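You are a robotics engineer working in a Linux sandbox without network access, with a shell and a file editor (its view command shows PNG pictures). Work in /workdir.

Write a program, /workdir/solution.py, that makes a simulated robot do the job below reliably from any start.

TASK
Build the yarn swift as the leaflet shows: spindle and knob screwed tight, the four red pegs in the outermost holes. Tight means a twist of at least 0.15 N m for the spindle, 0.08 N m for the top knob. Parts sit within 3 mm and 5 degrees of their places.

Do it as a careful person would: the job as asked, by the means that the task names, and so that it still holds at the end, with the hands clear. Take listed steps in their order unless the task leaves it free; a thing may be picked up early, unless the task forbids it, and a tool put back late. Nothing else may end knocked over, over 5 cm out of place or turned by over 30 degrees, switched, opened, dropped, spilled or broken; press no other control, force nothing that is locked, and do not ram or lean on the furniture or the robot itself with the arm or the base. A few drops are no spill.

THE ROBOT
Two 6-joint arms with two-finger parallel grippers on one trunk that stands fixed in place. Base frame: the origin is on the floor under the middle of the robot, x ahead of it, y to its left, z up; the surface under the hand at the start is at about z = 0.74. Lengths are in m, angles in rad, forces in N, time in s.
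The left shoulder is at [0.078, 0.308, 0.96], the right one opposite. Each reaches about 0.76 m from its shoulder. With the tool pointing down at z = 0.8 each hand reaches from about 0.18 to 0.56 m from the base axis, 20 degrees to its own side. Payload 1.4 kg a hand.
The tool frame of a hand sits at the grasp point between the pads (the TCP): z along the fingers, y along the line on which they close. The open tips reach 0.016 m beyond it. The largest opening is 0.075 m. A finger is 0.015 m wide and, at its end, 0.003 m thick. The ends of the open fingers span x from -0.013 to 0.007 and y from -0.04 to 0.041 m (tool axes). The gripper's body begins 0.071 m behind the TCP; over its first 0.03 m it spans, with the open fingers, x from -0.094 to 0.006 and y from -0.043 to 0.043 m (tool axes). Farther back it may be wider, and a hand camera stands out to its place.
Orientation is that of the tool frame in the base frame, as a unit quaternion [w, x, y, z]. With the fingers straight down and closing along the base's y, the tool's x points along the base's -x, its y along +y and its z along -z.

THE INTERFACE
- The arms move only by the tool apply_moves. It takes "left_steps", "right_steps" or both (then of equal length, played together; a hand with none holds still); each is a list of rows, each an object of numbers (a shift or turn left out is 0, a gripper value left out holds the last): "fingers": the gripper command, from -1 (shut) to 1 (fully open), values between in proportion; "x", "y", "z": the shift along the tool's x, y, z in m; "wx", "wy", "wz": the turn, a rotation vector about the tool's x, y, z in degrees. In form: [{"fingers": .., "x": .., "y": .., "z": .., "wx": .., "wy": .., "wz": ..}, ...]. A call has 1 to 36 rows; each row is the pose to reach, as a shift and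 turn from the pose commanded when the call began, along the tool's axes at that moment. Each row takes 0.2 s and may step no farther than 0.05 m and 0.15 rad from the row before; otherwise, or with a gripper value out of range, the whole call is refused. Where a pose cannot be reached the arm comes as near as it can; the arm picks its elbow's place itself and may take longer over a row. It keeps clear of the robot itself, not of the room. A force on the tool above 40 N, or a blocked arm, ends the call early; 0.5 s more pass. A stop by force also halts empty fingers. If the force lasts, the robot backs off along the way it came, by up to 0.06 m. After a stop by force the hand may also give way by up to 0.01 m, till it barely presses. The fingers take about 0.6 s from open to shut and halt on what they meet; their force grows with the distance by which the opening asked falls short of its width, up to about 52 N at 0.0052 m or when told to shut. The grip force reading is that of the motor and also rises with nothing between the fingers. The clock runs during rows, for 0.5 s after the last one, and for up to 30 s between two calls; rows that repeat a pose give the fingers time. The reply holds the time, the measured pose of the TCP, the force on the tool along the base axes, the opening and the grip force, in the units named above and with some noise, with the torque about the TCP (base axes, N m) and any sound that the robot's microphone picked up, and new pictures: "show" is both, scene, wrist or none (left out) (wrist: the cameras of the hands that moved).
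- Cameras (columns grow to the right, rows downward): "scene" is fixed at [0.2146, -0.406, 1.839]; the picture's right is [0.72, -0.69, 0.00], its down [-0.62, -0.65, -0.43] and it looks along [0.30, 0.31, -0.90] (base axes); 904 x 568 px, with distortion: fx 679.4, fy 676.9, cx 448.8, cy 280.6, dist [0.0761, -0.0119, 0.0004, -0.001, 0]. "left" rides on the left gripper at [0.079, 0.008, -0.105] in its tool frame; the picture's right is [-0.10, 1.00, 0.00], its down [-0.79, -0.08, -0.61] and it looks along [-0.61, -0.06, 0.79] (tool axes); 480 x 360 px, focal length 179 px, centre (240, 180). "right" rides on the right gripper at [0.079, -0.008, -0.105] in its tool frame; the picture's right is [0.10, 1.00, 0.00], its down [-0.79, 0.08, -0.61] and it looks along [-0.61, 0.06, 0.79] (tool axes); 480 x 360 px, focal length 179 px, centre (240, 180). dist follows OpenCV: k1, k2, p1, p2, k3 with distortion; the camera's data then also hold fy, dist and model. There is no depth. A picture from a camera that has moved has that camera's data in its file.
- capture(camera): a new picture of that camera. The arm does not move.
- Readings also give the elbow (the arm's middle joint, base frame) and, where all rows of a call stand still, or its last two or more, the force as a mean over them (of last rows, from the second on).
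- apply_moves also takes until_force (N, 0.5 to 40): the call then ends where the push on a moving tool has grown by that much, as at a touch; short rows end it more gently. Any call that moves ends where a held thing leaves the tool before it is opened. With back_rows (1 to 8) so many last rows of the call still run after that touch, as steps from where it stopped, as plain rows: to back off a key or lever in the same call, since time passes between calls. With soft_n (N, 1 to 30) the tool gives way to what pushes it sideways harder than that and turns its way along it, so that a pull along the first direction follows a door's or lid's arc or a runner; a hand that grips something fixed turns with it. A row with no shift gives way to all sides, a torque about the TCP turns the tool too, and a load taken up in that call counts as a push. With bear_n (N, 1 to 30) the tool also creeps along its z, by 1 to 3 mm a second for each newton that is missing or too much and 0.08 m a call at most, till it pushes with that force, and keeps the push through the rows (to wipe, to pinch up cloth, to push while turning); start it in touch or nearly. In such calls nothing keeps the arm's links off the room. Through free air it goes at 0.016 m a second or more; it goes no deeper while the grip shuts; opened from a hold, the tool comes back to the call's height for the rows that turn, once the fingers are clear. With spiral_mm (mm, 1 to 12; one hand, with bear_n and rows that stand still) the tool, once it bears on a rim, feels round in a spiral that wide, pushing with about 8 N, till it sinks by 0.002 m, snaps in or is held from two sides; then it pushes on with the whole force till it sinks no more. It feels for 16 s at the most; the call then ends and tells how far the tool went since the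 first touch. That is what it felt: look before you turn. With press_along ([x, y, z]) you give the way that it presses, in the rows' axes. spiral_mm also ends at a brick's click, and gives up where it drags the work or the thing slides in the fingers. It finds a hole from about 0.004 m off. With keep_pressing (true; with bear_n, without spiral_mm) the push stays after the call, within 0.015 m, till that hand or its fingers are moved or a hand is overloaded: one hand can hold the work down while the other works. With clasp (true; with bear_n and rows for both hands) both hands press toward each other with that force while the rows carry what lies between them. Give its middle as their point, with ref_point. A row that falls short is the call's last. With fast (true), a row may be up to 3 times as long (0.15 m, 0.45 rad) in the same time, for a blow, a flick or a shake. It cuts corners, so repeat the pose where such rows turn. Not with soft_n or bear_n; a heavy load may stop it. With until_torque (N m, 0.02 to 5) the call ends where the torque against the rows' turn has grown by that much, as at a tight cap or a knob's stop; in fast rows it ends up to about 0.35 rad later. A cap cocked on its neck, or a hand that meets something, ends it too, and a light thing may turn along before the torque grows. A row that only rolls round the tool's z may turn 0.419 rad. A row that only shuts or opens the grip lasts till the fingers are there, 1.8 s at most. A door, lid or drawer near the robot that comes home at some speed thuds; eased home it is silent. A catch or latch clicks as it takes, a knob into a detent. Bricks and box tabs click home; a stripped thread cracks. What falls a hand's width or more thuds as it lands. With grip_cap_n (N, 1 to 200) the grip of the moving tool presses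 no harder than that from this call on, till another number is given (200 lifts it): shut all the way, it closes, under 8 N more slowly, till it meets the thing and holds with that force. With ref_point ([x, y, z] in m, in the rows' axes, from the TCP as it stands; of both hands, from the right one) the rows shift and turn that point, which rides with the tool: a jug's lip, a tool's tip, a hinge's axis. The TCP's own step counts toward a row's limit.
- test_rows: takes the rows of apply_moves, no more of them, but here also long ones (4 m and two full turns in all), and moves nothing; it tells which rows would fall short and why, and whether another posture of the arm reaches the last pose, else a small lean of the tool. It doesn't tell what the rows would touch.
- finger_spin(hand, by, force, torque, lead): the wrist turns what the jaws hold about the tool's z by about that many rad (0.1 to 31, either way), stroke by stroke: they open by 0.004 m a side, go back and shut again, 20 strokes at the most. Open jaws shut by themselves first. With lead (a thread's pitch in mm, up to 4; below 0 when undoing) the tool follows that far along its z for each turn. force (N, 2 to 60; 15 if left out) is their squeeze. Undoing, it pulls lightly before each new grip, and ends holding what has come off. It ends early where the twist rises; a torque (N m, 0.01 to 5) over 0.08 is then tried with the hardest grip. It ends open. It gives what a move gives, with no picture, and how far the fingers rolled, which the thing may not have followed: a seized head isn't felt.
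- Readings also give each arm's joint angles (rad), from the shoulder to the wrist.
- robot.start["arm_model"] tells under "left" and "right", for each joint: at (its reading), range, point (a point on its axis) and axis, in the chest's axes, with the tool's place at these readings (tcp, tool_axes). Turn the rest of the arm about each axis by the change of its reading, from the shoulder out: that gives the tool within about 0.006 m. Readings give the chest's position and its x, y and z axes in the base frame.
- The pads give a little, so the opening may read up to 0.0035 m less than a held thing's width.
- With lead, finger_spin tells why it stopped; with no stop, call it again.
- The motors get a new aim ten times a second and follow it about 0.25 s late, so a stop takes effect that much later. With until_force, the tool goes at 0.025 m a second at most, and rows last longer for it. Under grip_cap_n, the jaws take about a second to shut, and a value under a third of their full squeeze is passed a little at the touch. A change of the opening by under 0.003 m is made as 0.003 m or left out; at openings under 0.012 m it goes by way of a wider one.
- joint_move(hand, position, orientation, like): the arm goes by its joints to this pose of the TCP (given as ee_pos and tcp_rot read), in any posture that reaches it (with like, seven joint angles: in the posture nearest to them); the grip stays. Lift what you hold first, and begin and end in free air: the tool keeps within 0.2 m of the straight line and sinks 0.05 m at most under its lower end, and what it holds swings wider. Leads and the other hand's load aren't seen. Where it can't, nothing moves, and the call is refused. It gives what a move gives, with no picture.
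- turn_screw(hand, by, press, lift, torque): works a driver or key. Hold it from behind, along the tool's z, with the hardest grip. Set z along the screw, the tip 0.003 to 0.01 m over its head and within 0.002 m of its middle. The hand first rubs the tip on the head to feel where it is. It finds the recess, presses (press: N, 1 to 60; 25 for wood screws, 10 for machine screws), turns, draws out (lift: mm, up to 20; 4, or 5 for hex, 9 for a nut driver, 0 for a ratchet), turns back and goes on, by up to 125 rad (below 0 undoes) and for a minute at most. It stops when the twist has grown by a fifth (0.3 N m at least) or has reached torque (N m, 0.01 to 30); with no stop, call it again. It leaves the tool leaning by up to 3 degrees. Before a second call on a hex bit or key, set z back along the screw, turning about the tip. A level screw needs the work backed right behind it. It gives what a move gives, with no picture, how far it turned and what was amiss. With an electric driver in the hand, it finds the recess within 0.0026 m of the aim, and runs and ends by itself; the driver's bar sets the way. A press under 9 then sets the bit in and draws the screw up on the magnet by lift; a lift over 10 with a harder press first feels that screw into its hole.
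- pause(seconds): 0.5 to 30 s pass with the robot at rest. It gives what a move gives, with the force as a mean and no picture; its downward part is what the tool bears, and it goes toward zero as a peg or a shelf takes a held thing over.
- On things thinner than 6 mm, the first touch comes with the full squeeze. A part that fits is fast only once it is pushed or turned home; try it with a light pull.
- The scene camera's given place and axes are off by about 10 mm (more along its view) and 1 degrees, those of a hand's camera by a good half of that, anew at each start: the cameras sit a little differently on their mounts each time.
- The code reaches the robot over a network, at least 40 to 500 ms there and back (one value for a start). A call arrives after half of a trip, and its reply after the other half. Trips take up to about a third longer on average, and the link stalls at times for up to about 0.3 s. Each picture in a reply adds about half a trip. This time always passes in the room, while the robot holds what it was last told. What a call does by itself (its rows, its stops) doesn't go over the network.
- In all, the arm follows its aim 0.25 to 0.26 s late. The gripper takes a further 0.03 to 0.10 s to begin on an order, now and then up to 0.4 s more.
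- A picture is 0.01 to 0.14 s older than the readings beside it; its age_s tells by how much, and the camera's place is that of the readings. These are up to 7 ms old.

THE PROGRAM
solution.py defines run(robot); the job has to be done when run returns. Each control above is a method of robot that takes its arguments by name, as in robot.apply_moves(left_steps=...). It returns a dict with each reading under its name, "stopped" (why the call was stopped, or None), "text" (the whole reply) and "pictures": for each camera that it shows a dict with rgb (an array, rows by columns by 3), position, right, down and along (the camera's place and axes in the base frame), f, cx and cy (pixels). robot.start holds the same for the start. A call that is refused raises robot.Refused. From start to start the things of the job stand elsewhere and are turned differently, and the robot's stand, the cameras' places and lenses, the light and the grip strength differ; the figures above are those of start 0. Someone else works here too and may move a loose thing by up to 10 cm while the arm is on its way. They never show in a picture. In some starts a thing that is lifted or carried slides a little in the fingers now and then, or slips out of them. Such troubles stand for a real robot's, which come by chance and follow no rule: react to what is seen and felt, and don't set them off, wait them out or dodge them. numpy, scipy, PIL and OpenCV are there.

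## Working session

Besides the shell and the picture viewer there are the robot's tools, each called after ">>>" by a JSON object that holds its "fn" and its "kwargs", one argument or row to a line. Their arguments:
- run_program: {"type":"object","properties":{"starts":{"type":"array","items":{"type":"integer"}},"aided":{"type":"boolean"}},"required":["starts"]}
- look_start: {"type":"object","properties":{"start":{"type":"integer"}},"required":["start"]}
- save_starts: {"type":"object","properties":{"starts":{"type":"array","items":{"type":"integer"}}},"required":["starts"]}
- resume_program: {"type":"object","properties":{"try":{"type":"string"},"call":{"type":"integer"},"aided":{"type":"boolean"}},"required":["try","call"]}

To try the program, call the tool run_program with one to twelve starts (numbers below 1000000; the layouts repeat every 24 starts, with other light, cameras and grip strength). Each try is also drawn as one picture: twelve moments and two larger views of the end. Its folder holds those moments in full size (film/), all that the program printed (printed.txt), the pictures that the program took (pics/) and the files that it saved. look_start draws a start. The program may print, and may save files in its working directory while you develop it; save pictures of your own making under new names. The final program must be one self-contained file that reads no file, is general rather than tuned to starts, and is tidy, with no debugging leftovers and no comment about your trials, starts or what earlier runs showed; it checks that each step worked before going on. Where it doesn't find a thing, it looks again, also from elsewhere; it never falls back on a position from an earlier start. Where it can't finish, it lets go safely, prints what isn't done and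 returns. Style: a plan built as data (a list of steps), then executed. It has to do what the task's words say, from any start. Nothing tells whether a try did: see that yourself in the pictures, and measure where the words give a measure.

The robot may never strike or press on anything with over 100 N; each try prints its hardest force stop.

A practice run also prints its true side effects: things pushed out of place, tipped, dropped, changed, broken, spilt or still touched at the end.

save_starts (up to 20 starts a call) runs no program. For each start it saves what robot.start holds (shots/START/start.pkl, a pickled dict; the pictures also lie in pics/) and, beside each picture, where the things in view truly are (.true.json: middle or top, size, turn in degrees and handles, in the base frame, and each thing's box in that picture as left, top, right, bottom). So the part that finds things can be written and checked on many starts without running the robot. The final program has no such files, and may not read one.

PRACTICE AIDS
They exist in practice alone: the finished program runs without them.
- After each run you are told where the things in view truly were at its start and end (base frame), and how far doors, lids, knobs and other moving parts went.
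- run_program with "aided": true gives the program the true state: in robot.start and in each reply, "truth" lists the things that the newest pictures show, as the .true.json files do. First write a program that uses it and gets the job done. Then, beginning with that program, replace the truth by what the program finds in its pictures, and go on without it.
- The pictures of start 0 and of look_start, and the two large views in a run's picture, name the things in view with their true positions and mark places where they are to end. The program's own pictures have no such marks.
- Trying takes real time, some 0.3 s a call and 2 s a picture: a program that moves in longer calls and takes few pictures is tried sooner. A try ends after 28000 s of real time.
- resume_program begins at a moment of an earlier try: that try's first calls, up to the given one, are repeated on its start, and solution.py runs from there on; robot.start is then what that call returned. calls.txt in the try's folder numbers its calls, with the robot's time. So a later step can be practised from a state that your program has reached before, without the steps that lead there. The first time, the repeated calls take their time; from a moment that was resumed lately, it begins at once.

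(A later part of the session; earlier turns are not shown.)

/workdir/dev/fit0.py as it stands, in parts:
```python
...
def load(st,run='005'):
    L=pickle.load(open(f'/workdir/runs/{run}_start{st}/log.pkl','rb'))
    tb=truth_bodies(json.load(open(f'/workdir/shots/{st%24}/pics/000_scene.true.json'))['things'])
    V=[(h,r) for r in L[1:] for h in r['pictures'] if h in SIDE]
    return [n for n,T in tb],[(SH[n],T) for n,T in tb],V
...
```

```bash
cd /workdir; ls -la . dev tmp runs | head -120
```

```text
.:
total 40
drwxr-xr-x  8 agent agent 4096 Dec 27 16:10 .
drwxr-xr-x 22 root  root  4096 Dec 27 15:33 ..
drwxr-xr-x  3 agent agent 4096 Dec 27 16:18 dev
drwxr-xr-x  2 agent agent 4096 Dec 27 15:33 pics
drwxr-xr-x  9 agent agent 4096 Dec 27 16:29 runs
drwxr-xr-x 26 agent agent 4096 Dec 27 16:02 shots
-rw-r--r--  1 agent agent 1731 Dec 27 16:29 solution.py
drwxr-xr-x  3 agent agent 4096 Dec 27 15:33 start0
drwxr-xr-x  2 agent agent 4096 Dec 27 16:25 tmp

dev:
total 36
drwxr-xr-x 3 agent agent 4096 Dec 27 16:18 .
drwxr-xr-x 8 agent agent 4096 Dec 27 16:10 ..
drwxr-xr-x 2 agent agent 4096 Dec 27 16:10 __pycache__
-rw-r--r-- 1 agent agent 3469 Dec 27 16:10 base.py
-rw-r--r-- 1 agent agent 4957 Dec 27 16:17 eye.py
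-rw-r--r-- 1 agent agent 5707 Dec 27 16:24 fit0.py
-rw-r--r-- 1 agent agent 2547 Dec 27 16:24 geo.py

runs:
total 36
drwxr-xr-x 9 agent agent 4096 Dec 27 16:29 .
drwxr-xr-x 8 agent agent 4096 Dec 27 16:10 ..
drwxr-xr-x 3 agent agent 4096 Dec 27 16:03 003_start19
drwxr-xr-x 4 agent agent 4096 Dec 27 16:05 004_start0
drwxr-xr-x 4 agent agent 4096 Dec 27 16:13 005_start1
drwxr-xr-x 4 agent agent 4096 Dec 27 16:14 005_start8
drwxr-xr-x 4 agent agent 4096 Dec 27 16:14 005_start9
drwxr-xr-x 4 agent agent 4096 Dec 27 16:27 006_start8
drwxr-xr-x 4 agent agent 4096 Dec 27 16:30 007_start8

tmp:
total 51844
drwxr-xr-x 2 agent agent     4096 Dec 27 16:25 .
drwxr-xr-x 8 agent agent     4096 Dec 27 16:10 ..
-rw-r--r-- 1 agent agent     1005 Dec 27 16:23 a.py
-rw-r--r-- 1 agent agent  3538745 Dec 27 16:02 all0.png
-rw-r--r-- 1 agent agent  3649591 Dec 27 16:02 all1.png
-rw-r--r-- 1 agent agent      693 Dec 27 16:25 b.py
-rw-r--r-- 1 agent agent      606 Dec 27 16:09 crop.py
-rw-r--r-- 1 agent agent     1271 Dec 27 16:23 errfit.py
-rw-r--r-- 1 agent agent     1360 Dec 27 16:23 errfit2.py
-rw-r--r-- 1 agent agent      848 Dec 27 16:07 kin.py
-rw-r--r-- 1 agent agent  1560849 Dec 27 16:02 leaf.png
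-rw-r--r-- 1 agent agent 14440501 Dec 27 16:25 poses1.pkl
-rw-r--r-- 1 agent agent 14032040 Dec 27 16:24 poses8.pkl
-rw-r--r-- 1 agent agent 14814213 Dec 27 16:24 poses9.pkl
-rw-r--r-- 1 agent agent  1007288 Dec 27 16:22 w.png
```

```bash
cd /workdir; cat dev/base.py; cat dev/eye.py
```

```text
import numpy as np, pickle, time
from scipy.spatial.transform import Rotation as Rot
np.set_printoptions(precision=4,suppress=True,linewidth=200)
SIDE={'left':1,'right':-1}
def rot(v): return Rot.from_rotvec(v).as_matrix()
def rx(a): c,s=np.cos(a),np.sin(a); return np.array([[1,0,0],[0,c,-s],[0,s,c]])
def ry(a): c,s=np.cos(a),np.sin(a); return np.array([[c,0,s],[0,1,0],[-s,0,c]])
def rz(a): c,s=np.cos(a),np.sin(a); return np.array([[c,-s,0],[s,c,0],[0,0,1]])
DOWN=np.diag([-1.,1,-1])
def ori(yaw=0,lean=0,roll=0): return rz(np.radians(yaw))@ry(-np.radians(lean))@rx(np.radians(roll))@DOWN
def fk(h,q,full=False):
    o=np.array([0.06,0.3*SIDE[h],0.96]); R=rz(q[0]); P=[o];A=[R[:,2]]
    p=o+R@[0.02,0,0];P.append(p);A.append(R[:,1]);R=R@ry(q[1])
    p=p+R@[0,0,0.264];P.append(p);A.append(R[:,1]);R=R@ry(q[2]-np.pi/2)
    p=p+R@[0.245,0,0.06];P.append(p);A.append(R[:,1]);R=R@ry(q[3]-np.pi/2)
    p=p+R@[0,0,-0.074];P.append(p);A.append(R[:,0]);R=R@rx(q[4])
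    P.append(p);A.append(R[:,2]);R=R@rz(q[5])
    p=p+R@[-0.044,0,-0.1663]
    return (p,R@DOWN,np.array(P),np.array(A)) if full else (p,R@DOWN)
def ik(h,p,R):
    w=p-0.044*R[:,0]-0.1663*R[:,2]-[0.06,0.3*SIDE[h],0.96]
    q0=np.arctan2(w[1],w[0]); M=rz(-q0)@R@DOWN
    pitch=np.arctan2(M[0,2],M[2,2]); q4=-np.arcsin(M[1,2]); q5=np.arctan2(M[1,0],M[1,1])
    r=np.hypot(w[0],w[1])-0.02+0.074*np.sin(pitch); z=w[2]+0.074*np.cos(pitch)
    a,b=0.264,np.hypot(0.245,0.06); d=np.hypot(r,z); c=(d*d-a*a-b*b)/(2*a*b)
    if abs(c)>1: return None
    e=np.arccos(c); q1=np.arctan2(r,z)-np.arctan2(b*np.sin(e),a+b*c); q2=e+np.arctan2(0.06,0.245)
    return np.array([q0,q1,q2,pitch+np.pi-q1-q2,q4,q5])
LO=np.array([-2.5,-1.53,0.30,-1.53,-1.5,-2.05]);HI=np.array([2.5,2.05,3.05,1.535,1.5,2.05])
def margin(h,p,R):
    q=ik(h,p,R)
    return -1 if q is None else min((q-LO).min(),(HI-q).min())
def qread(r,h):
    q=np.array(r[h+'_joint angles'])[[0,1,3,4,5,6]]
    q[4]-=np.pi/2
    return q*([-1,1,1,1,1,1] if h=='left' else [1,1,1,1,-1,-1])
def pose(r,h):
    q=r[h+'_tcp_rot']; return np.array(r[h+'_ee_pos']),Rot.from_quat(list(q[1:])+[q[0]]).as_matrix()
class Arm:
    def __init__(s,robot,h,log):
        s.robot=robot;s.h=h;s.p,s.R=pose(robot.start,h);s.log=log
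    def sync(s,p,R):
        q=Rot.from_matrix(R).as_quat()
        r=s.robot.joint_move(hand=s.h,position=[float(x) for x in p],orientation=[float(x) for x in (q[3],*q[:3])])
        s.p,s.R=np.array(p),R; s.log.append(dict(r,cmd=(s.h,s.p,R))); return r
    def path(s,poses,fingers=None,show='none',**kw):
        rows=[]
        for p,R in poses:
            a=s.R.T@(p-s.p); b=np.degrees(Rot.from_matrix(s.R.T@R).as_rotvec())
            row={k:float(v) for k,v in zip(['x','y','z','wx','wy','wz'],[*a,*b])}
            if fingers is not None: row['fingers']=fingers
            rows.append(row)
        r=s.robot.apply_moves(**{s.h+'_steps':rows},show=show,**kw)
        s.p,s.R=poses[-1]
        s.log.append(dict(r,cmd=(s.h,s.p,s.R)))
        ex=[l for l in r['text'].split('\n') if not (':' in l and l.split(':')[0] in r)]
        if ex or r['stopped']: print(len(s.log),r['stopped'],ex)
        return r
    def go(s,p,R=None,step=0.03,hold=0,**kw):
        R=s.R if R is None else R
        p=np.array(p,float); w=Rot.from_matrix(s.R.T@R).as_rotvec()
        n=max(1,int(np.ceil(max(np.linalg.norm(p-s.p)/step,np.linalg.norm(w)/0.13))))
        return s.path([(s.p+(p-s.p)*i/n,s.R@rot(w*i/n)) for i in list(range(1,n+1))+[n]*hold],**kw)
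import numpy as np, cv2
from base import *
MM=1e-3
def frame(p=(0,0,0),R=np.eye(3)):
    T=np.eye(4);T[:3,:3]=R;T[:3,3]=p;return T
def inv(T): return frame(-T[:3,:3].T@T[:3,3],T[:3,:3].T)
def apply(T,X): return X@T[:3,:3].T+T[:3,3]
def nudge(d): return frame(d[:3],rot(d[3:]))
def unit(v): return v/np.maximum(np.linalg.norm(v,axis=-1,keepdims=True),1e-12)
def adjoint(T):
    R=T[:3,:3];A=np.zeros((6,6));A[:3,:3]=A[3:,3:]=R;A[:3,3:]=np.cross(T[:3,3],R.T).T;return A
ANY,FELT,TABLE,PINE,WALNUT,RED,WHITE,BRASS,BLACK,STEEL,HOLE,GRIP=range(12)
class Shape:
    """Convex solids and sharp edges of a thing, given in mm in its own frame."""
    def __init__(s):
        s.polys=[];s.cones=[];s.holes=[];s.lines=[]
    def line(s,a,b,tag=''):
        a,b=np.array(a)*MM,np.array(b)*MM;n=max(2,int(np.linalg.norm(b-a)/MM))
        s.lines.append((a+np.outer((np.arange(n)+.5)/n,b-a),np.tile((b-a)/n,(n,1)),tag));return s
    def circle(s,x,y,z,r,tag=''):
        n=max(32,int(6*r)//4*4);a=(np.arange(n)+.5)*2*np.pi/n;c,n_=np.cos(a),np.sin(a)
        P=np.c_[x+r*c,y+r*n_,z+0*a]*MM;T=np.c_[-n_,c,0*a]*r*2*np.pi/n*MM
        for k in np.split(np.arange(n),4): s.lines.append((P[k],T[k],tag))
        return s
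    def box(s,x,y,z,mat,edges=True):
        s.polys.append((np.vstack([-np.eye(3),np.eye(3)]),np.array([-x[0],-y[0],-z[0],x[1],y[1],z[1]])*MM,mat))
        if edges: s.prism([(x[0],z[0]),(x[1],z[0]),(x[1],z[1]),(x[0],z[1])],y)
        return s
    def prism(s,outline,y):
        for (x0,z0),(x1,z1) in zip(outline,outline[1:]+outline[:1]):
            s.line((x0,y[0],z0),(x0,y[1],z0),f'across {abs(x0)} {z0}')
            for v in y: s.line((x0,v,z0),(x1,v,z1),f'along {z0}' if z0==z1 else f'up {abs(x0)}')
        return s
    def lathe(s,profile,mat,x=0,y=0,rims=None):
        for (r0,z0),(r1,z1) in zip(profile,profile[1:]):
            if z1>z0: s.cones.append((np.array([x,y,z0,z1,r0,r1])*MM,mat))
        for i,(r,z) in enumerate(profile):
            if rims is None or i in rims: s.circle(x,y,z,r,f'rim {r} {z}')
        return s
    def hole(s,x,y,z,r):
        s.holes.append(np.array([x,y,z,r])*MM);return s.circle(x,y,z,r,f'hole {abs(x)} {z}')
    def edges(s,eye):
        """Edge points, their steps along the edge and the edge's number, as seen from eye."""
        out=list(s.lines)
        for (x,y,z0,z1,r0,r1),_ in s.cones:
            e=eye-[x,y,0];d=np.hypot(e[0],e[1]);c=(r0+(r1-r0)*(e[2]-z0)/(z1-z0))/max(d,1e-9)
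            if abs(c)<1:
                n=max(1,int((z1-z0)/MM));t=(np.arange(n)+.5)/n
                for a in np.arctan2(e[1],e[0])+np.array([1,-1])*np.arccos(c):
                    A,B=(np.array([x+r*np.cos(a),y+r*np.sin(a),z]) for r,z in((r0,z0),(r1,z1)))
                    out.append((A+np.outer(t,B-A),np.tile((B-A)/n,(n,1)),f'limb {r0/MM:.1f} {z0/MM:.1f}'))
        s.tags=[o[2] for o in out]
        return np.vstack([o[0] for o in out]),np.vstack([o[1] for o in out]),np.concatenate([np.full(len(o[0]),i) for i,o in enumerate(out)])
    def cast(s,eye,D):
        """Depth, material and normal of the first hit of the rays eye + t D."""
        t=np.full(len(D),np.inf);mat=np.zeros(len(D),int);N=np.zeros((len(D),3))
        with np.errstate(all='ignore'):
            for A,b,m in s.polys:
                den=D@A.T;u=(b-A@eye)/den;near=np.where(den<0,u,-np.inf);k=near.argmax(1);t0=near.max(1)
                hit=(t0<=np.where(den>=0,u,np.inf).min(1))&(t0>0)&(t0<t)
                t[hit]=t0[hit];mat[hit]=m;N[hit]=A[k[hit]]
            for (x,y,z0,z1,r0,r1),m in s.cones:
                e=eye-[x,y,0];k=(r1-r0)/(z1-z0);re=r0+k*(e[2]-z0)
                a=D[:,0]**2+D[:,1]**2-(k*D[:,2])**2;b=D[:,:2]@e[:2]-re*k*D[:,2]
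                t0=(-b-np.sqrt(b*b-a*(e[:2]@e[:2]-re*re)))/a;z=e[2]+t0*D[:,2]
                hit=(z>=z0)&(z<=z1)&(t0>0)&(t0<t)
                t[hit]=t0[hit];mat[hit]=m
                N[hit]=unit(np.c_[unit(e[:2]+t0[hit,None]*D[hit,:2]),np.full(hit.sum(),-k)])
                for zc,r,up in((z0,r0,-1),(z1,r1,1)):
                    if (e[2]-zc)*up>0:
                        t0=(zc-e[2])/D[:,2];hit=(((e[:2]+t0[:,None]*D[:,:2])**2).sum(1)<=r*r)&(t0>0)&(t0<t)
                        t[hit]=t0[hit];mat[hit]=m;N[hit]=(0,0,up)
            if s.holes:
                X=eye+t[:,None]*D
                for x,y,z,r in s.holes: mat[(abs(X[:,2]-z)<1e-5)&(np.hypot(X[:,0]-x,X[:,1]-y)<r)]=HOLE
        return t,mat,N
    def hull(s,points,mat):
        from scipy.spatial import ConvexHull
        E=np.unique(ConvexHull(np.array(points)*MM).equations.round(7),axis=0)
        s.polys.append((E[:,:3],-E[:,3],mat));return s
def lapped(length,width,height,notch,mat,up):
    a,n,h=length/2,notch/2,height/2;y=(-width/2,width/2);s=Shape()
    s.box((-a,-n),y,(0,height),mat,False).box((n,a),y,(0,height),mat,False).box((-n,n),y,(0,h) if up else (h,height),mat,False)
    e,o=(height,0) if up else (0,height)
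    return s.prism([(-a,o),(a,o),(a,e),(n,e),(n,h),(-n,h),(-n,e),(-a,e)],y)
```

```bash
cd /workdir; cat dev/geo.py; cat dev/fit0.py; cat solution.py
```

```text
from eye import *
def long_arm(up):
    s=lapped(420,28,18,29,PINE,up).hole(0,0,9 if up else 18,5.7)
    for x in (120,155,190): s.hole(x,0,18,5).hole(-x,0,18,5)
    return s
SH={'lower arm':long_arm(True),'upper arm':long_arm(False),
'studded foot':lapped(240,40,20,41,WALNUT,True).lathe([(3,10),(3,31)],STEEL),
'cross foot':lapped(240,40,20,41,WALNUT,False).hole(0,0,20,3.6),
'work board':Shape().box((-180,180),(-370,370),(-8,0),FELT),
'table':Shape().box((-215,400),(-520,620),(-30,-8),TABLE,False),
'block':Shape().box((-53,53),(-45,45),(0,12),PINE),
'holder':Shape().lathe([(20,0),(20,11)],PINE),
'skein peg':Shape().lathe([(4.5,0),(4.5,20),(6.5,20),(5.5,82),(7,88),(7,92),(4,96)],RED),
'spindle':Shape().lathe([(10,0),(10,20),(5,20),(5,70),(3,70),(3,80)],STEEL),
'wooden collar':Shape().lathe([(22,0),(22,40)],WALNUT).hole(0,0,40,5.7),
'bearing ring':Shape().lathe([(17,0),(17,8)],WHITE).hole(0,0,8,5.7),
'brass washer':Shape().lathe([(13.5,0),(13.5,3)],BRASS).hole(0,0,3,5.7),
'top knob':Shape().lathe([(15,0),(15,14),(13,15),(8,18),(1,19)],BLACK),
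}
def truth_bodies(tr):
    B=[]
    for t in tr:
        n=t['name']
        if n in SH and n!='work board': B.append((n,frame([*t['centre'][:2],t['foot_top_z'][0]],rz(np.radians(t['yaw'])))))
    T=[t for t in tr if t['name']=='studded foot'][0]
    F=frame([*T['centre'][:2],0.748],rz(np.radians(T['yaw']+90)))@frame([-0.055,0,0])
    B+=[('work board',F),('table',F),('block',F@frame([0.095,0.2975,0])),('holder',F@frame([0.13,0.19,0]))]
    return B
def camT(P): return frame(P['position'],np.c_[P['right'],P['down'],P['along']])
def proj(X,f=179.4): return X[...,:2]/X[...,2:]*f+[239.5,179.5]
def cast(bodies,C,uv,f=179.4):
    D=np.c_[(uv-[239.5,179.5])/f,np.ones(len(uv))]
    t=np.full(len(D),np.inf);mat=np.zeros(len(D),int);N=np.zeros((len(D),3));who=np.full(len(D),-1)
    for i,(sh,T) in enumerate(bodies):
        M=inv(T)@C;a,m,n=sh.cast(M[:3,3],D@M[:3,:3].T);k=a<t
        t[k]=a[k];mat[k]=m[k];N[k]=n[k]@T[:3,:3].T;who[k]=i
    return t,mat,N,who
def overlay(rgb,bodies,C,s=3,gain=1.5,col=(0,255,255)):
    im=cv2.convertScaleAbs(cv2.resize(rgb[...,::-1],None,fx=s,fy=s,interpolation=cv2.INTER_CUBIC),alpha=gain)
    for sh,T in bodies:
        if not sh.lines and not sh.cones: continue
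        M=inv(C)@T;P,_,_=sh.edges(inv(M)[:3,3]);X=apply(M,P);X=X[X[:,2]>0.02];uv=proj(X)
        k=(uv>0).all(1)&(uv<[479,359]).all(1);X,uv=X[k],uv[k]
        t=cast(bodies,C,uv)[0];uv=uv[t>X[:,2]-0.001]
        p=np.round((uv+.5)*s-.5).astype(int);im[p[:,1],p[:,0]]=col
    return im
import sys,json
from geo import *
def rough_gripper(w):
    s=Shape()
    for k in(1,-1):
        y=k*w*500
        s.hull([(x,y+k*t,z) for x,z,ts in[(12,24,(-7,10)),(-22,24,(-7,10)),(14,-60,(-5,28)),(-95,-45,(-5,28))] for t in ts],GRIP)
    s.box((-100,16),(-52,52),(-100,-52),GRIP,False).box((-80,-10),(-35,35),(-200,-100),GRIP,False)
    return s
def features(rgb):
    f=cv2.GaussianBlur(rgb.astype(np.float32),(0,0),1.0)+6
    l=np.log(f);return np.dstack([l[...,0]-l[...,2],l[...,1]-(l[...,0]+l[...,2])/2,l.mean(2)])
def classes(rgb):
    F=features(rgb);sg=lambda x:1/(1+np.exp(-np.clip(x,-20,20)))
    wood=sg((F[...,0]-0.25)/0.05);tab=sg((F[...,1]-0.12)/0.03)*(1-wood)
    return np.dstack([(1-wood)*(1-tab),tab,wood])
def region_points(B,C,G,n=3000,rng=np.random.default_rng(0)):
    uv=rng.uniform([0,0],[479,359],(n*3,2));t,mat,N,who=cast(B,C,uv)
    k=np.isfinite(t)&(t<0.6);uv,t,mat=uv[k],t[k],mat[k]
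    X=np.c_[(uv-[239.5,179.5])/179.4,np.ones(len(uv))]*t[:,None]
    lab=np.select([mat==FELT,mat==TABLE,np.isin(mat,[PINE,WALNUT,RED])],[0,1,2],-1)
    k=(lab==2)|((lab>=0)&(rng.random(len(lab))<0.4))
    return X[k],lab[k]
def coarse(B,C,rgb,mask,rng=np.random.default_rng(0)):
    X,lab=region_points(B,C,None)
    Pr=classes(rgb)*2-1;Pr[mask]=0;Pr=np.pad(Pr,((1,1),(1,1),(0,0)))
    mu=np.zeros(6);S=np.diag([.012]*3+[.05]*3)**2
    for it in range(14):
        Q=cv2.GaussianBlur(Pr,(0,0),max(0.5,6*0.75**it))
        d=rng.multivariate_normal(mu,S,250);R=Rot.from_rotvec(d[:,3:]).as_matrix()
        Y=np.einsum('kij,nj->kni',R,X)+d[:,None,:3];uv=np.clip(proj(Y)+1.5,0,[481,361]).astype(int)
        sc=Q[uv[...,1],uv[...,0],lab].sum(1);e=d[np.argsort(-sc)[:30]]
        S=0.3*S+0.7*(e-mu).T@(e-mu)/30;mu=e.mean(0)
    return C@inv(nudge(mu))
def samples(B,C,i,spacing=3):
    sh,T=B[i]
    if not sh.lines and not sh.cones: return None
    M=inv(C)@T;P,D,ch=sh.edges(inv(M)[:3,3]);X=apply(M,P)
    k=X[:,2]>0.02;P,D,ch,X=P[k],D[k],ch[k],X[k]
    uv=proj(X);tv=proj(apply(M,P+D))-uv;ln=np.linalg.norm(tv,axis=1)
    c=np.cumsum(np.minimum(ln,spacing))/spacing
    k=(np.floor(c)>np.floor(np.r_[0,c[:-1]]))&(uv>5).all(1)&(uv<[474,354]).all(1)
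    if not k.any(): return None
    P,ch,X,uv,tv=P[k],ch[k],X[k],uv[k],unit(tv[k]);n=np.c_[-tv[:,1],tv[:,0]];m=len(P)
    t,mat,N,who=(a.reshape(3,m,*a.shape[1:]) for a in cast(B,C,np.vstack([uv,uv-2.5*n,uv+2.5*n])))
    ok=(t[0]>X[:,2]-0.001)&(((who[1:]==i)|(t[1:]>X[:,2]-0.006)).all(0))&(who[1:]==i).any(0)
    ok&=(mat[1]!=mat[2])|((N[1]*N[2]).sum(1)<0.5)
    return dict(P=P[ok],uv=uv[ok],n=n[ok],mat=mat[1:,ok].T,N=N[1:,ok],tag=np.array(sh.tags)[ch[ok]],ch=ch[ok],own=(who[1:]==i)[:,ok].T,depth=X[ok,2])
def profile(img,uv,n,L):
    s=np.arange(-L,L+.1,0.5);tv=np.c_[n[:,1],-n[:,0]];out=0
    for a in(-1,0,1):
        g=((uv+a*tv)[:,None]+s[None,:,None]*n[:,None]).astype(np.float32)
        out=out+cv2.remap(img,g[...,0],g[...,1],cv2.INTER_CUBIC,borderMode=cv2.BORDER_REPLICATE)
    return s,out/3
GAMMA=2.0
def measure(rgb,S,L):
    s,p=profile((rgb.astype(np.float32)/255)**GAMMA*255,S['uv'],S['n'],L+2)
    g=np.linalg.norm(p[:,3:-1]+p[:,4:]-p[:,:-4]-p[:,1:-3],axis=2)/2;s=s[2:-2]
    g=g/(3+(p.mean((1,2))[:,None]))**0.6
    k=(g*np.exp(-0.5*(s/L)**2))[:,1:-1].argmax(1)+1;r=np.arange(len(k));a,b,c=g[r,k-1],g[r,k],g[r,k+1]
    ok=(b>=a)&(b>=c)&(b>0.35)
    return s[k]+0.25*np.clip((a-c)/np.minimum(a-2*b+c,-1e-6),-1,1),ok,b
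def refine(B,C,G,rgb,use,Ls=(6,4,2.5,2)):
    for L in Ls:
        BB=B+[(G[0],C@G[1])];SS={}
        for i in range(len(B)):
            S=samples(BB,C,i)
            if S is not None and len(S['P']):
                S['off'],S['ok'],S['g']=measure(rgb,S,L);S['X']=apply(B[i][1],S['P']);SS[i]=S
        U=[S for i,S in SS.items() if i in use]
        X,n,ok=(np.concatenate([S[k] for S in U]) for k in('X','n','ok'));tg=np.concatenate([S['uv']+S['off'][:,None]*S['n'] for S in U])
        X,n,tg=X[ok],n[ok],tg[ok]
        for it in range(6):
            Y=apply(inv(C),X);r=((tg-proj(Y))*n).sum(1)
            a=np.c_[n,-(n*Y[:,:2]).sum(1)/Y[:,2]]*179.4/Y[:,2:];J=np.c_[a,np.cross(Y,a)]
            w=1/(1+(r/(L/5))**2);H=J.T@(w[:,None]*J);C=C@inv(nudge(np.linalg.solve(H+np.eye(6),J.T@(w*r))))
    for S in SS.values(): S['res']=((S['uv']+S['off'][:,None]*S['n']-proj(apply(inv(C),S['X'])))*S['n']).sum(1)
    return C,SS,np.median(abs(r)),len(r),H
def load(st,run='005'):
    L=pickle.load(open(f'/workdir/runs/{run}_start{st}/log.pkl','rb'))
    tb=truth_bodies(json.load(open(f'/workdir/shots/{st%24}/pics/000_scene.true.json'))['things'])
    V=[(h,r) for r in L[1:] for h in r['pictures'] if h in SIDE]
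    return [n for n,T in tb],[(SH[n],T) for n,T in tb],V
def gripmask(G):
    uv=np.stack(np.meshgrid(np.arange(0,480,4)+1.5,np.arange(0,360,4)+1.5),-1).reshape(-1,2)
    return np.kron(np.isfinite(cast([G],np.eye(4),uv)[0]).reshape(90,120),np.ones((4,4)))>0
if __name__=='__main__':
    import os
    for st in map(int,sys.argv[1:]):
        names,B,V=load(st);out=[];fn=f'/workdir/tmp/poses{st}.pkl'
        old=pickle.load(open(fn,'rb')) if os.path.exists(fn) else None
        use=[i for i,n in enumerate(names) if n in('lower arm','upper arm','studded foot','work board') or (n=='cross foot' and st!=1)]
        for k,(h,r) in enumerate(V):
            P=r['pictures'][h];C0=camT(P);G=(rough_gripper(r[h+'_gripper_width']),inv(C0)@frame(*pose(r,h)))
            C=old[k]['C'] if old else coarse(B,C0,P['rgb'],gripmask(G))
            C,SS,med,n,H=refine(B,C,G,P['rgb'],use,(3,2,2) if old else (6,4,2.5,2))
            out.append(dict(h=h,C=C,C0=C0,med=med,n=n,H=H,SS=SS,q=qread(r,h),names=names))
        print(st,np.round([o['med'] for o in out],2))
        pickle.dump(out,open(fn,'wb'))
import sys; sys.path.insert(0,'/workdir/dev')
from base import *
def run(robot):
    LOG=[dict(robot.start)]
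    A={h:Arm(robot,h,LOG) for h in SIDE};L,R=A['left'],A['right']
    R.sync([0.33,-0.2,0.93],ori(30,20));L.sync([0.33,0.2,0.93],ori(-30,20))
    for p,o in [([.50,.17,.84],(0,35)),([.53,.17,.82],(10,40)),([.52,.19,.83],(-20,45)),([.47,.22,.83],(20,45)),([.45,.26,.83],(10,45)),([.45,.29,.85],(-10,40)),([.40,.2,.87],(-40,30)),([.47,.03,.82],(-40,40)),([.40,.15,.90],(-40,30))]:
        L.go(p,ori(*o),show='wrist',hold=1)
    for p,o in [([.44,-.25,.82],(10,40)),([.46,-.245,.81],(20,35)),([.36,-.27,.86],(20,20)),([.31,-.27,.81],(30,30)),([.33,-.25,.81],(60,35)),([.45,-.2,.86],(20,30)),([.52,-.17,.83],(20,40)),([.42,-.1,.87],(0,10))]:
        R.go(p,ori(*o),show='wrist',hold=1)
    for pl,ol,pr,orr,f in [([.42,0.0,.84],(-70,35),[.42,-.09,.83],(0,0),1),([.42,0.0,.84],(-70,35),[.42,-.09,.83],(0,0),-1),([.44,0.02,.85],(-50,35),[.45,-.07,.83],(30,20),0),([.42,0.05,.85],(-50,35),[.45,-.07,.83],(30,20),0)]:
        L.go(pl,ori(*ol));R.go(pr,ori(*orr),fingers=f,hold=3)
        for h in SIDE:
            c=robot.capture(camera=h);r=dict(LOG[-1]);r['pictures']=c['pictures'];LOG.append(r)
    print(c.keys())
    R.go([0.33,-0.25,0.93],ori(30,20),fingers=1)
    L.go([0.485,0.045,0.86],ori(-90,10),fingers=1)
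    L.go([0.485,0.045,0.770],ori(-90,10),hold=2,show='wrist')
    r=L.go(L.p,fingers=-1,hold=3,show='wrist');print(r['text'])
    r=L.go([0.485,0.045,0.82],hold=2,show='both');print(r['text'])
    L.go([0.46,0.10,0.82],ori(-45,10),hold=2,show='both')
    L.go([0.46,0.10,0.768],hold=2,show='both')
    L.go(L.p,fingers=1,hold=3)
    L.go([0.42,0.14,0.88],show='both')
    pickle.dump(LOG,open('log.pkl','wb'))
```

View /workdir/start0/pics/000_scene.png

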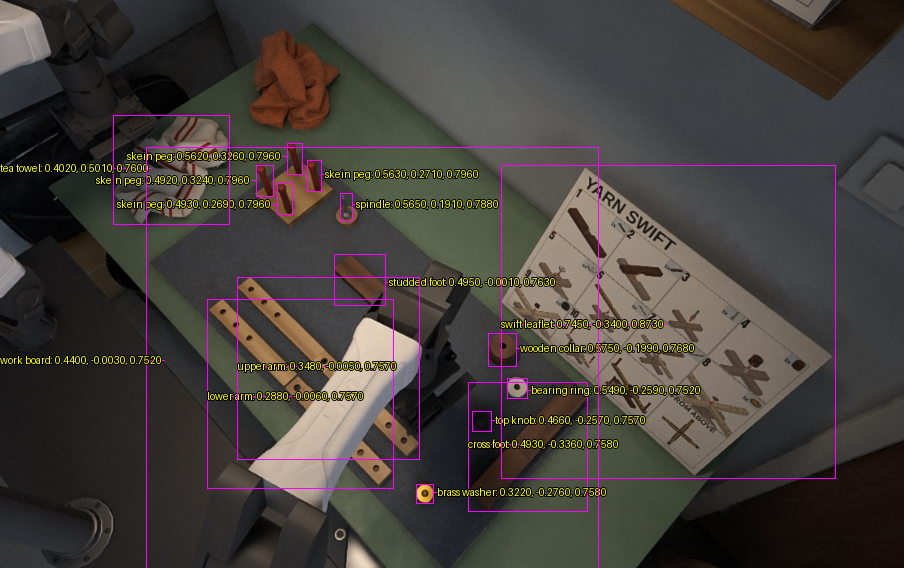

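```bash
cd /workdir; ls runs/007_start8 runs/007_start8/pics | head -100; cat tmp/crop.py; cat shots/8/pics/000_scene.true.json | python3 -c "
import json,sys
d=json.load(sys.stdin)
for t in d['things']: print(t)
print([k for k in d])
"
```

```text
runs/007_start8:
calls.txt
film
film.png
log.pkl
pics
printed.txt
solution.py

runs/007_start8/pics:
000_left.json
000_left.png
000_right.json
000_right.png
000_scene.json
000_scene.png
003_left.json
003_left.png
004_left.json
004_left.png
006_left.json
006_left.png
007_left.json
007_left.png
008_left.json
008_left.png
010_left.json
010_left.png
011_left.json
011_left.png
012_left.json
012_left.png
014_left.json
014_left.png
015_right.json
015_right.png
016_right.json
016_right.png
018_right.json
018_right.png
019_right.json
019_right.png
020_right.json
020_right.png
022_right.json
022_right.png
023_right.json
023_right.png
024_right.json
024_right.png
028_left.json
028_left.png
029_right.json
029_right.png
033_left.json
033_left.png
034_right.json
034_right.png
038_left.json
038_left.png
039_right.json
039_right.png
042_left.json
042_left.png
043_right.json
043_right.png
047_left.json
047_left.png
048_left.json
048_left.png
050_left.json
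050_left.png
050_scene.json
050_scene.png
051_left.json
051_left.png
051_scene.json
051_scene.png
052_left.json
052_left.png
052_scene.json
052_scene.png
054_left.json
054_left.png
054_scene.json
054_scene.png
import cv2,sys,numpy as np
def crop(f,x0,y0,w,h,s,g=1.6):
    im=cv2.imread(f); return cv2.convertScaleAbs(cv2.resize(im[y0:y0+h,x0:x0+w],None,fx=s,fy=s,interpolation=cv2.INTER_CUBIC),alpha=g)
if __name__=='__main__':
    d='runs/004_start0/pics/'
    a=[crop(d+'086_left.png',200,150,100,100,5),crop(d+'086_left.png',0,130,100,100,5),crop(d+'086_left.png',360,110,120,120,500/120),
    crop(d+'003_right.png',215,100,60,60,500/60),crop(d+'007_right.png',210,100,100,100,5,2.5),crop(d+'003_right.png',300,70,120,120,500/120,1.2)]
    cv2.imwrite('tmp/w.png',np.vstack([np.hstack(a[:3]),np.hstack(a[3:])]))
{'name': 'studded foot', 'centre': [0.485, 0.0, 0.763], 'size': [0.24, 0.04, 0.031], 'yaw': -90.0, 'tilt': 0, 'foot_top_z': [0.748, 0.779], 'box': [377, 250, 465, 333]}
{'name': 'cross foot', 'centre': [0.475, -0.335, 0.758], 'size': [0.24, 0.04, 0.02], 'yaw': 0.0, 'tilt': 0, 'foot_top_z': [0.748, 0.768], 'box': [501, 347, 603, 450]}
{'name': 'wooden collar', 'centre': [0.555, -0.152, 0.768], 'size': [0.044, 0.044, 0.04], 'yaw': -46.0, 'tilt': 0, 'foot_top_z': [0.748, 0.788], 'box': [495, 299, 519, 320]}
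{'name': 'bearing ring', 'centre': [0.55, -0.265, 0.752], 'size': [0.034, 0.034, 0.008], 'yaw': -90.0, 'tilt': 0, 'foot_top_z': [0.748, 0.756], 'box': [540, 341, 558, 358]}
{'name': 'lower arm', 'centre': [0.278, 0.0, 0.757], 'size': [0.42, 0.028, 0.018], 'yaw': -90.0, 'tilt': 0, 'foot_top_z': [0.748, 0.766], 'box': [270, 285, 433, 431]}
{'name': 'upper arm', 'centre': [0.338, 0.0, 0.757], 'size': [0.42, 0.028, 0.018], 'yaw': -90.0, 'tilt': 0, 'foot_top_z': [0.748, 0.766], 'box': [295, 268, 456, 409]}
{'name': 'brass washer', 'centre': [0.305, -0.27, 0.758], 'size': [0.027, 0.027, 0.003], 'yaw': -90.0, 'tilt': 0, 'foot_top_z': [0.757, 0.76], 'box': [454, 427, 471, 442]}
{'name': 'skein peg', 'centre': [0.56, 0.325, 0.796], 'size': [0.014, 0.014, 0.096], 'yaw': -90.0, 'tilt': 0, 'foot_top_z': [0.748, 0.844], 'box': [338, 160, 348, 192]}
{'name': 'skein peg', 'centre': [0.49, 0.325, 0.796], 'size': [0.014, 0.014, 0.096], 'yaw': -90.0, 'tilt': 0, 'foot_top_z': [0.748, 0.844], 'box': [313, 176, 324, 208]}
{'name': 'skein peg', 'centre': [0.56, 0.27, 0.796], 'size': [0.014, 0.014, 0.096], 'yaw': -90.0, 'tilt': 0, 'foot_top_z': [0.748, 0.844], 'box': [355, 172, 365, 204]}
{'name': 'skein peg', 'centre': [0.49, 0.27, 0.796], 'size': [0.014, 0.014, 0.096], 'yaw': -90.0, 'tilt': 0, 'foot_top_z': [0.748, 0.844], 'box': [330, 189, 341, 220]}
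{'name': 'spindle', 'centre': [0.56, 0.19, 0.788], 'size': [0.02, 0.02, 0.08], 'yaw': -90.0, 'tilt': 0, 'foot_top_z': [0.748, 0.828], 'box': [383, 198, 393, 225]}
{'name': 'top knob', 'centre': [0.45, -0.255, 0.757], 'size': [0.03, 0.03, 0.019], 'yaw': -90.0, 'tilt': 0, 'foot_top_z': [0.748, 0.767], 'box': [502, 369, 519, 387]}
{'name': 'tea towel', 'centre': [0.402, 0.501, 0.76], 'corners': [[0.481, 0.608, 0.742], [0.291, 0.536, 0.744], [0.348, 0.399, 0.752], [0.508, 0.473, 0.767]], 'top_z': 0.797, 'own_corners': [[0.445, 0.488, 0.741], [0.481, 0.608, 0.742], [0.404, 0.588, 0.742], [0.287, 0.444, 0.741]], 'lies_open': 0.24, 'box': [188, 151, 285, 233]}
{'name': 'work board', 'centre': [0.43, 0.0, 0.752], 'size': [0.74, 0.36, 0.025], 'yaw': -90.0, 'tilt': 0, 'foot_top_z': [0.74, 0.765], 'box': [217, 173, 613, 500]}
{'name': 'swift leaflet', 'centre': [0.737, -0.325, 0.873], 'size': [0.42, 0.193, 0.265], 'yaw': -90.0, 'tilt': 0, 'foot_top_z': [0.74, 1.005], 'box': [520, 149, 794, 412]}
['time_s', 'things']
```

```bash
cd /workdir; cat > tmp/sheet.py <<'E'
import cv2,sys,numpy as np
def sheet(files,out,cols=3,g=1.5,s=1.0):
    ims=[]
    for f in files:
        im=cv2.imread(f); im=cv2.convertScaleAbs(cv2.resize(im,(int(480*s),int(360*s)),interpolation=cv2.INTER_CUBIC),alpha=g)
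        cv2.putText(im,f.split('/')[-1],(4,14),0,0.5,(0,255,255),1); ims.append(im)
    while len(ims)%cols: ims.append(ims[0]*0)
    cv2.imwrite(out,np.vstack([np.hstack(ims[i:i+cols]) for i in range(0,len(ims),cols)]))
if __name__=='__main__':
    sheet(sys.argv[3:],sys.argv[1],int(sys.argv[2]))
E
d=runs/007_start8/pics; python3 tmp/sheet.py tmp/s1.png 3 $d/003_left.png $d/004_left.png $d/006_left.png $d/007_left.png $d/008_left.png $d/012_left.png $d/015_right.png $d/016_right.png $d/019_right.png;  python3 tmp/sheet.py tmp/s2.png 3 $d/028_left.png $d/033_left.png $d/038_left.png $d/029_right.png $d/034_right.png $d/039_right.png $d/047_left.png $d/048_left.png $d/050_left.png
```

```text
(no output)
```

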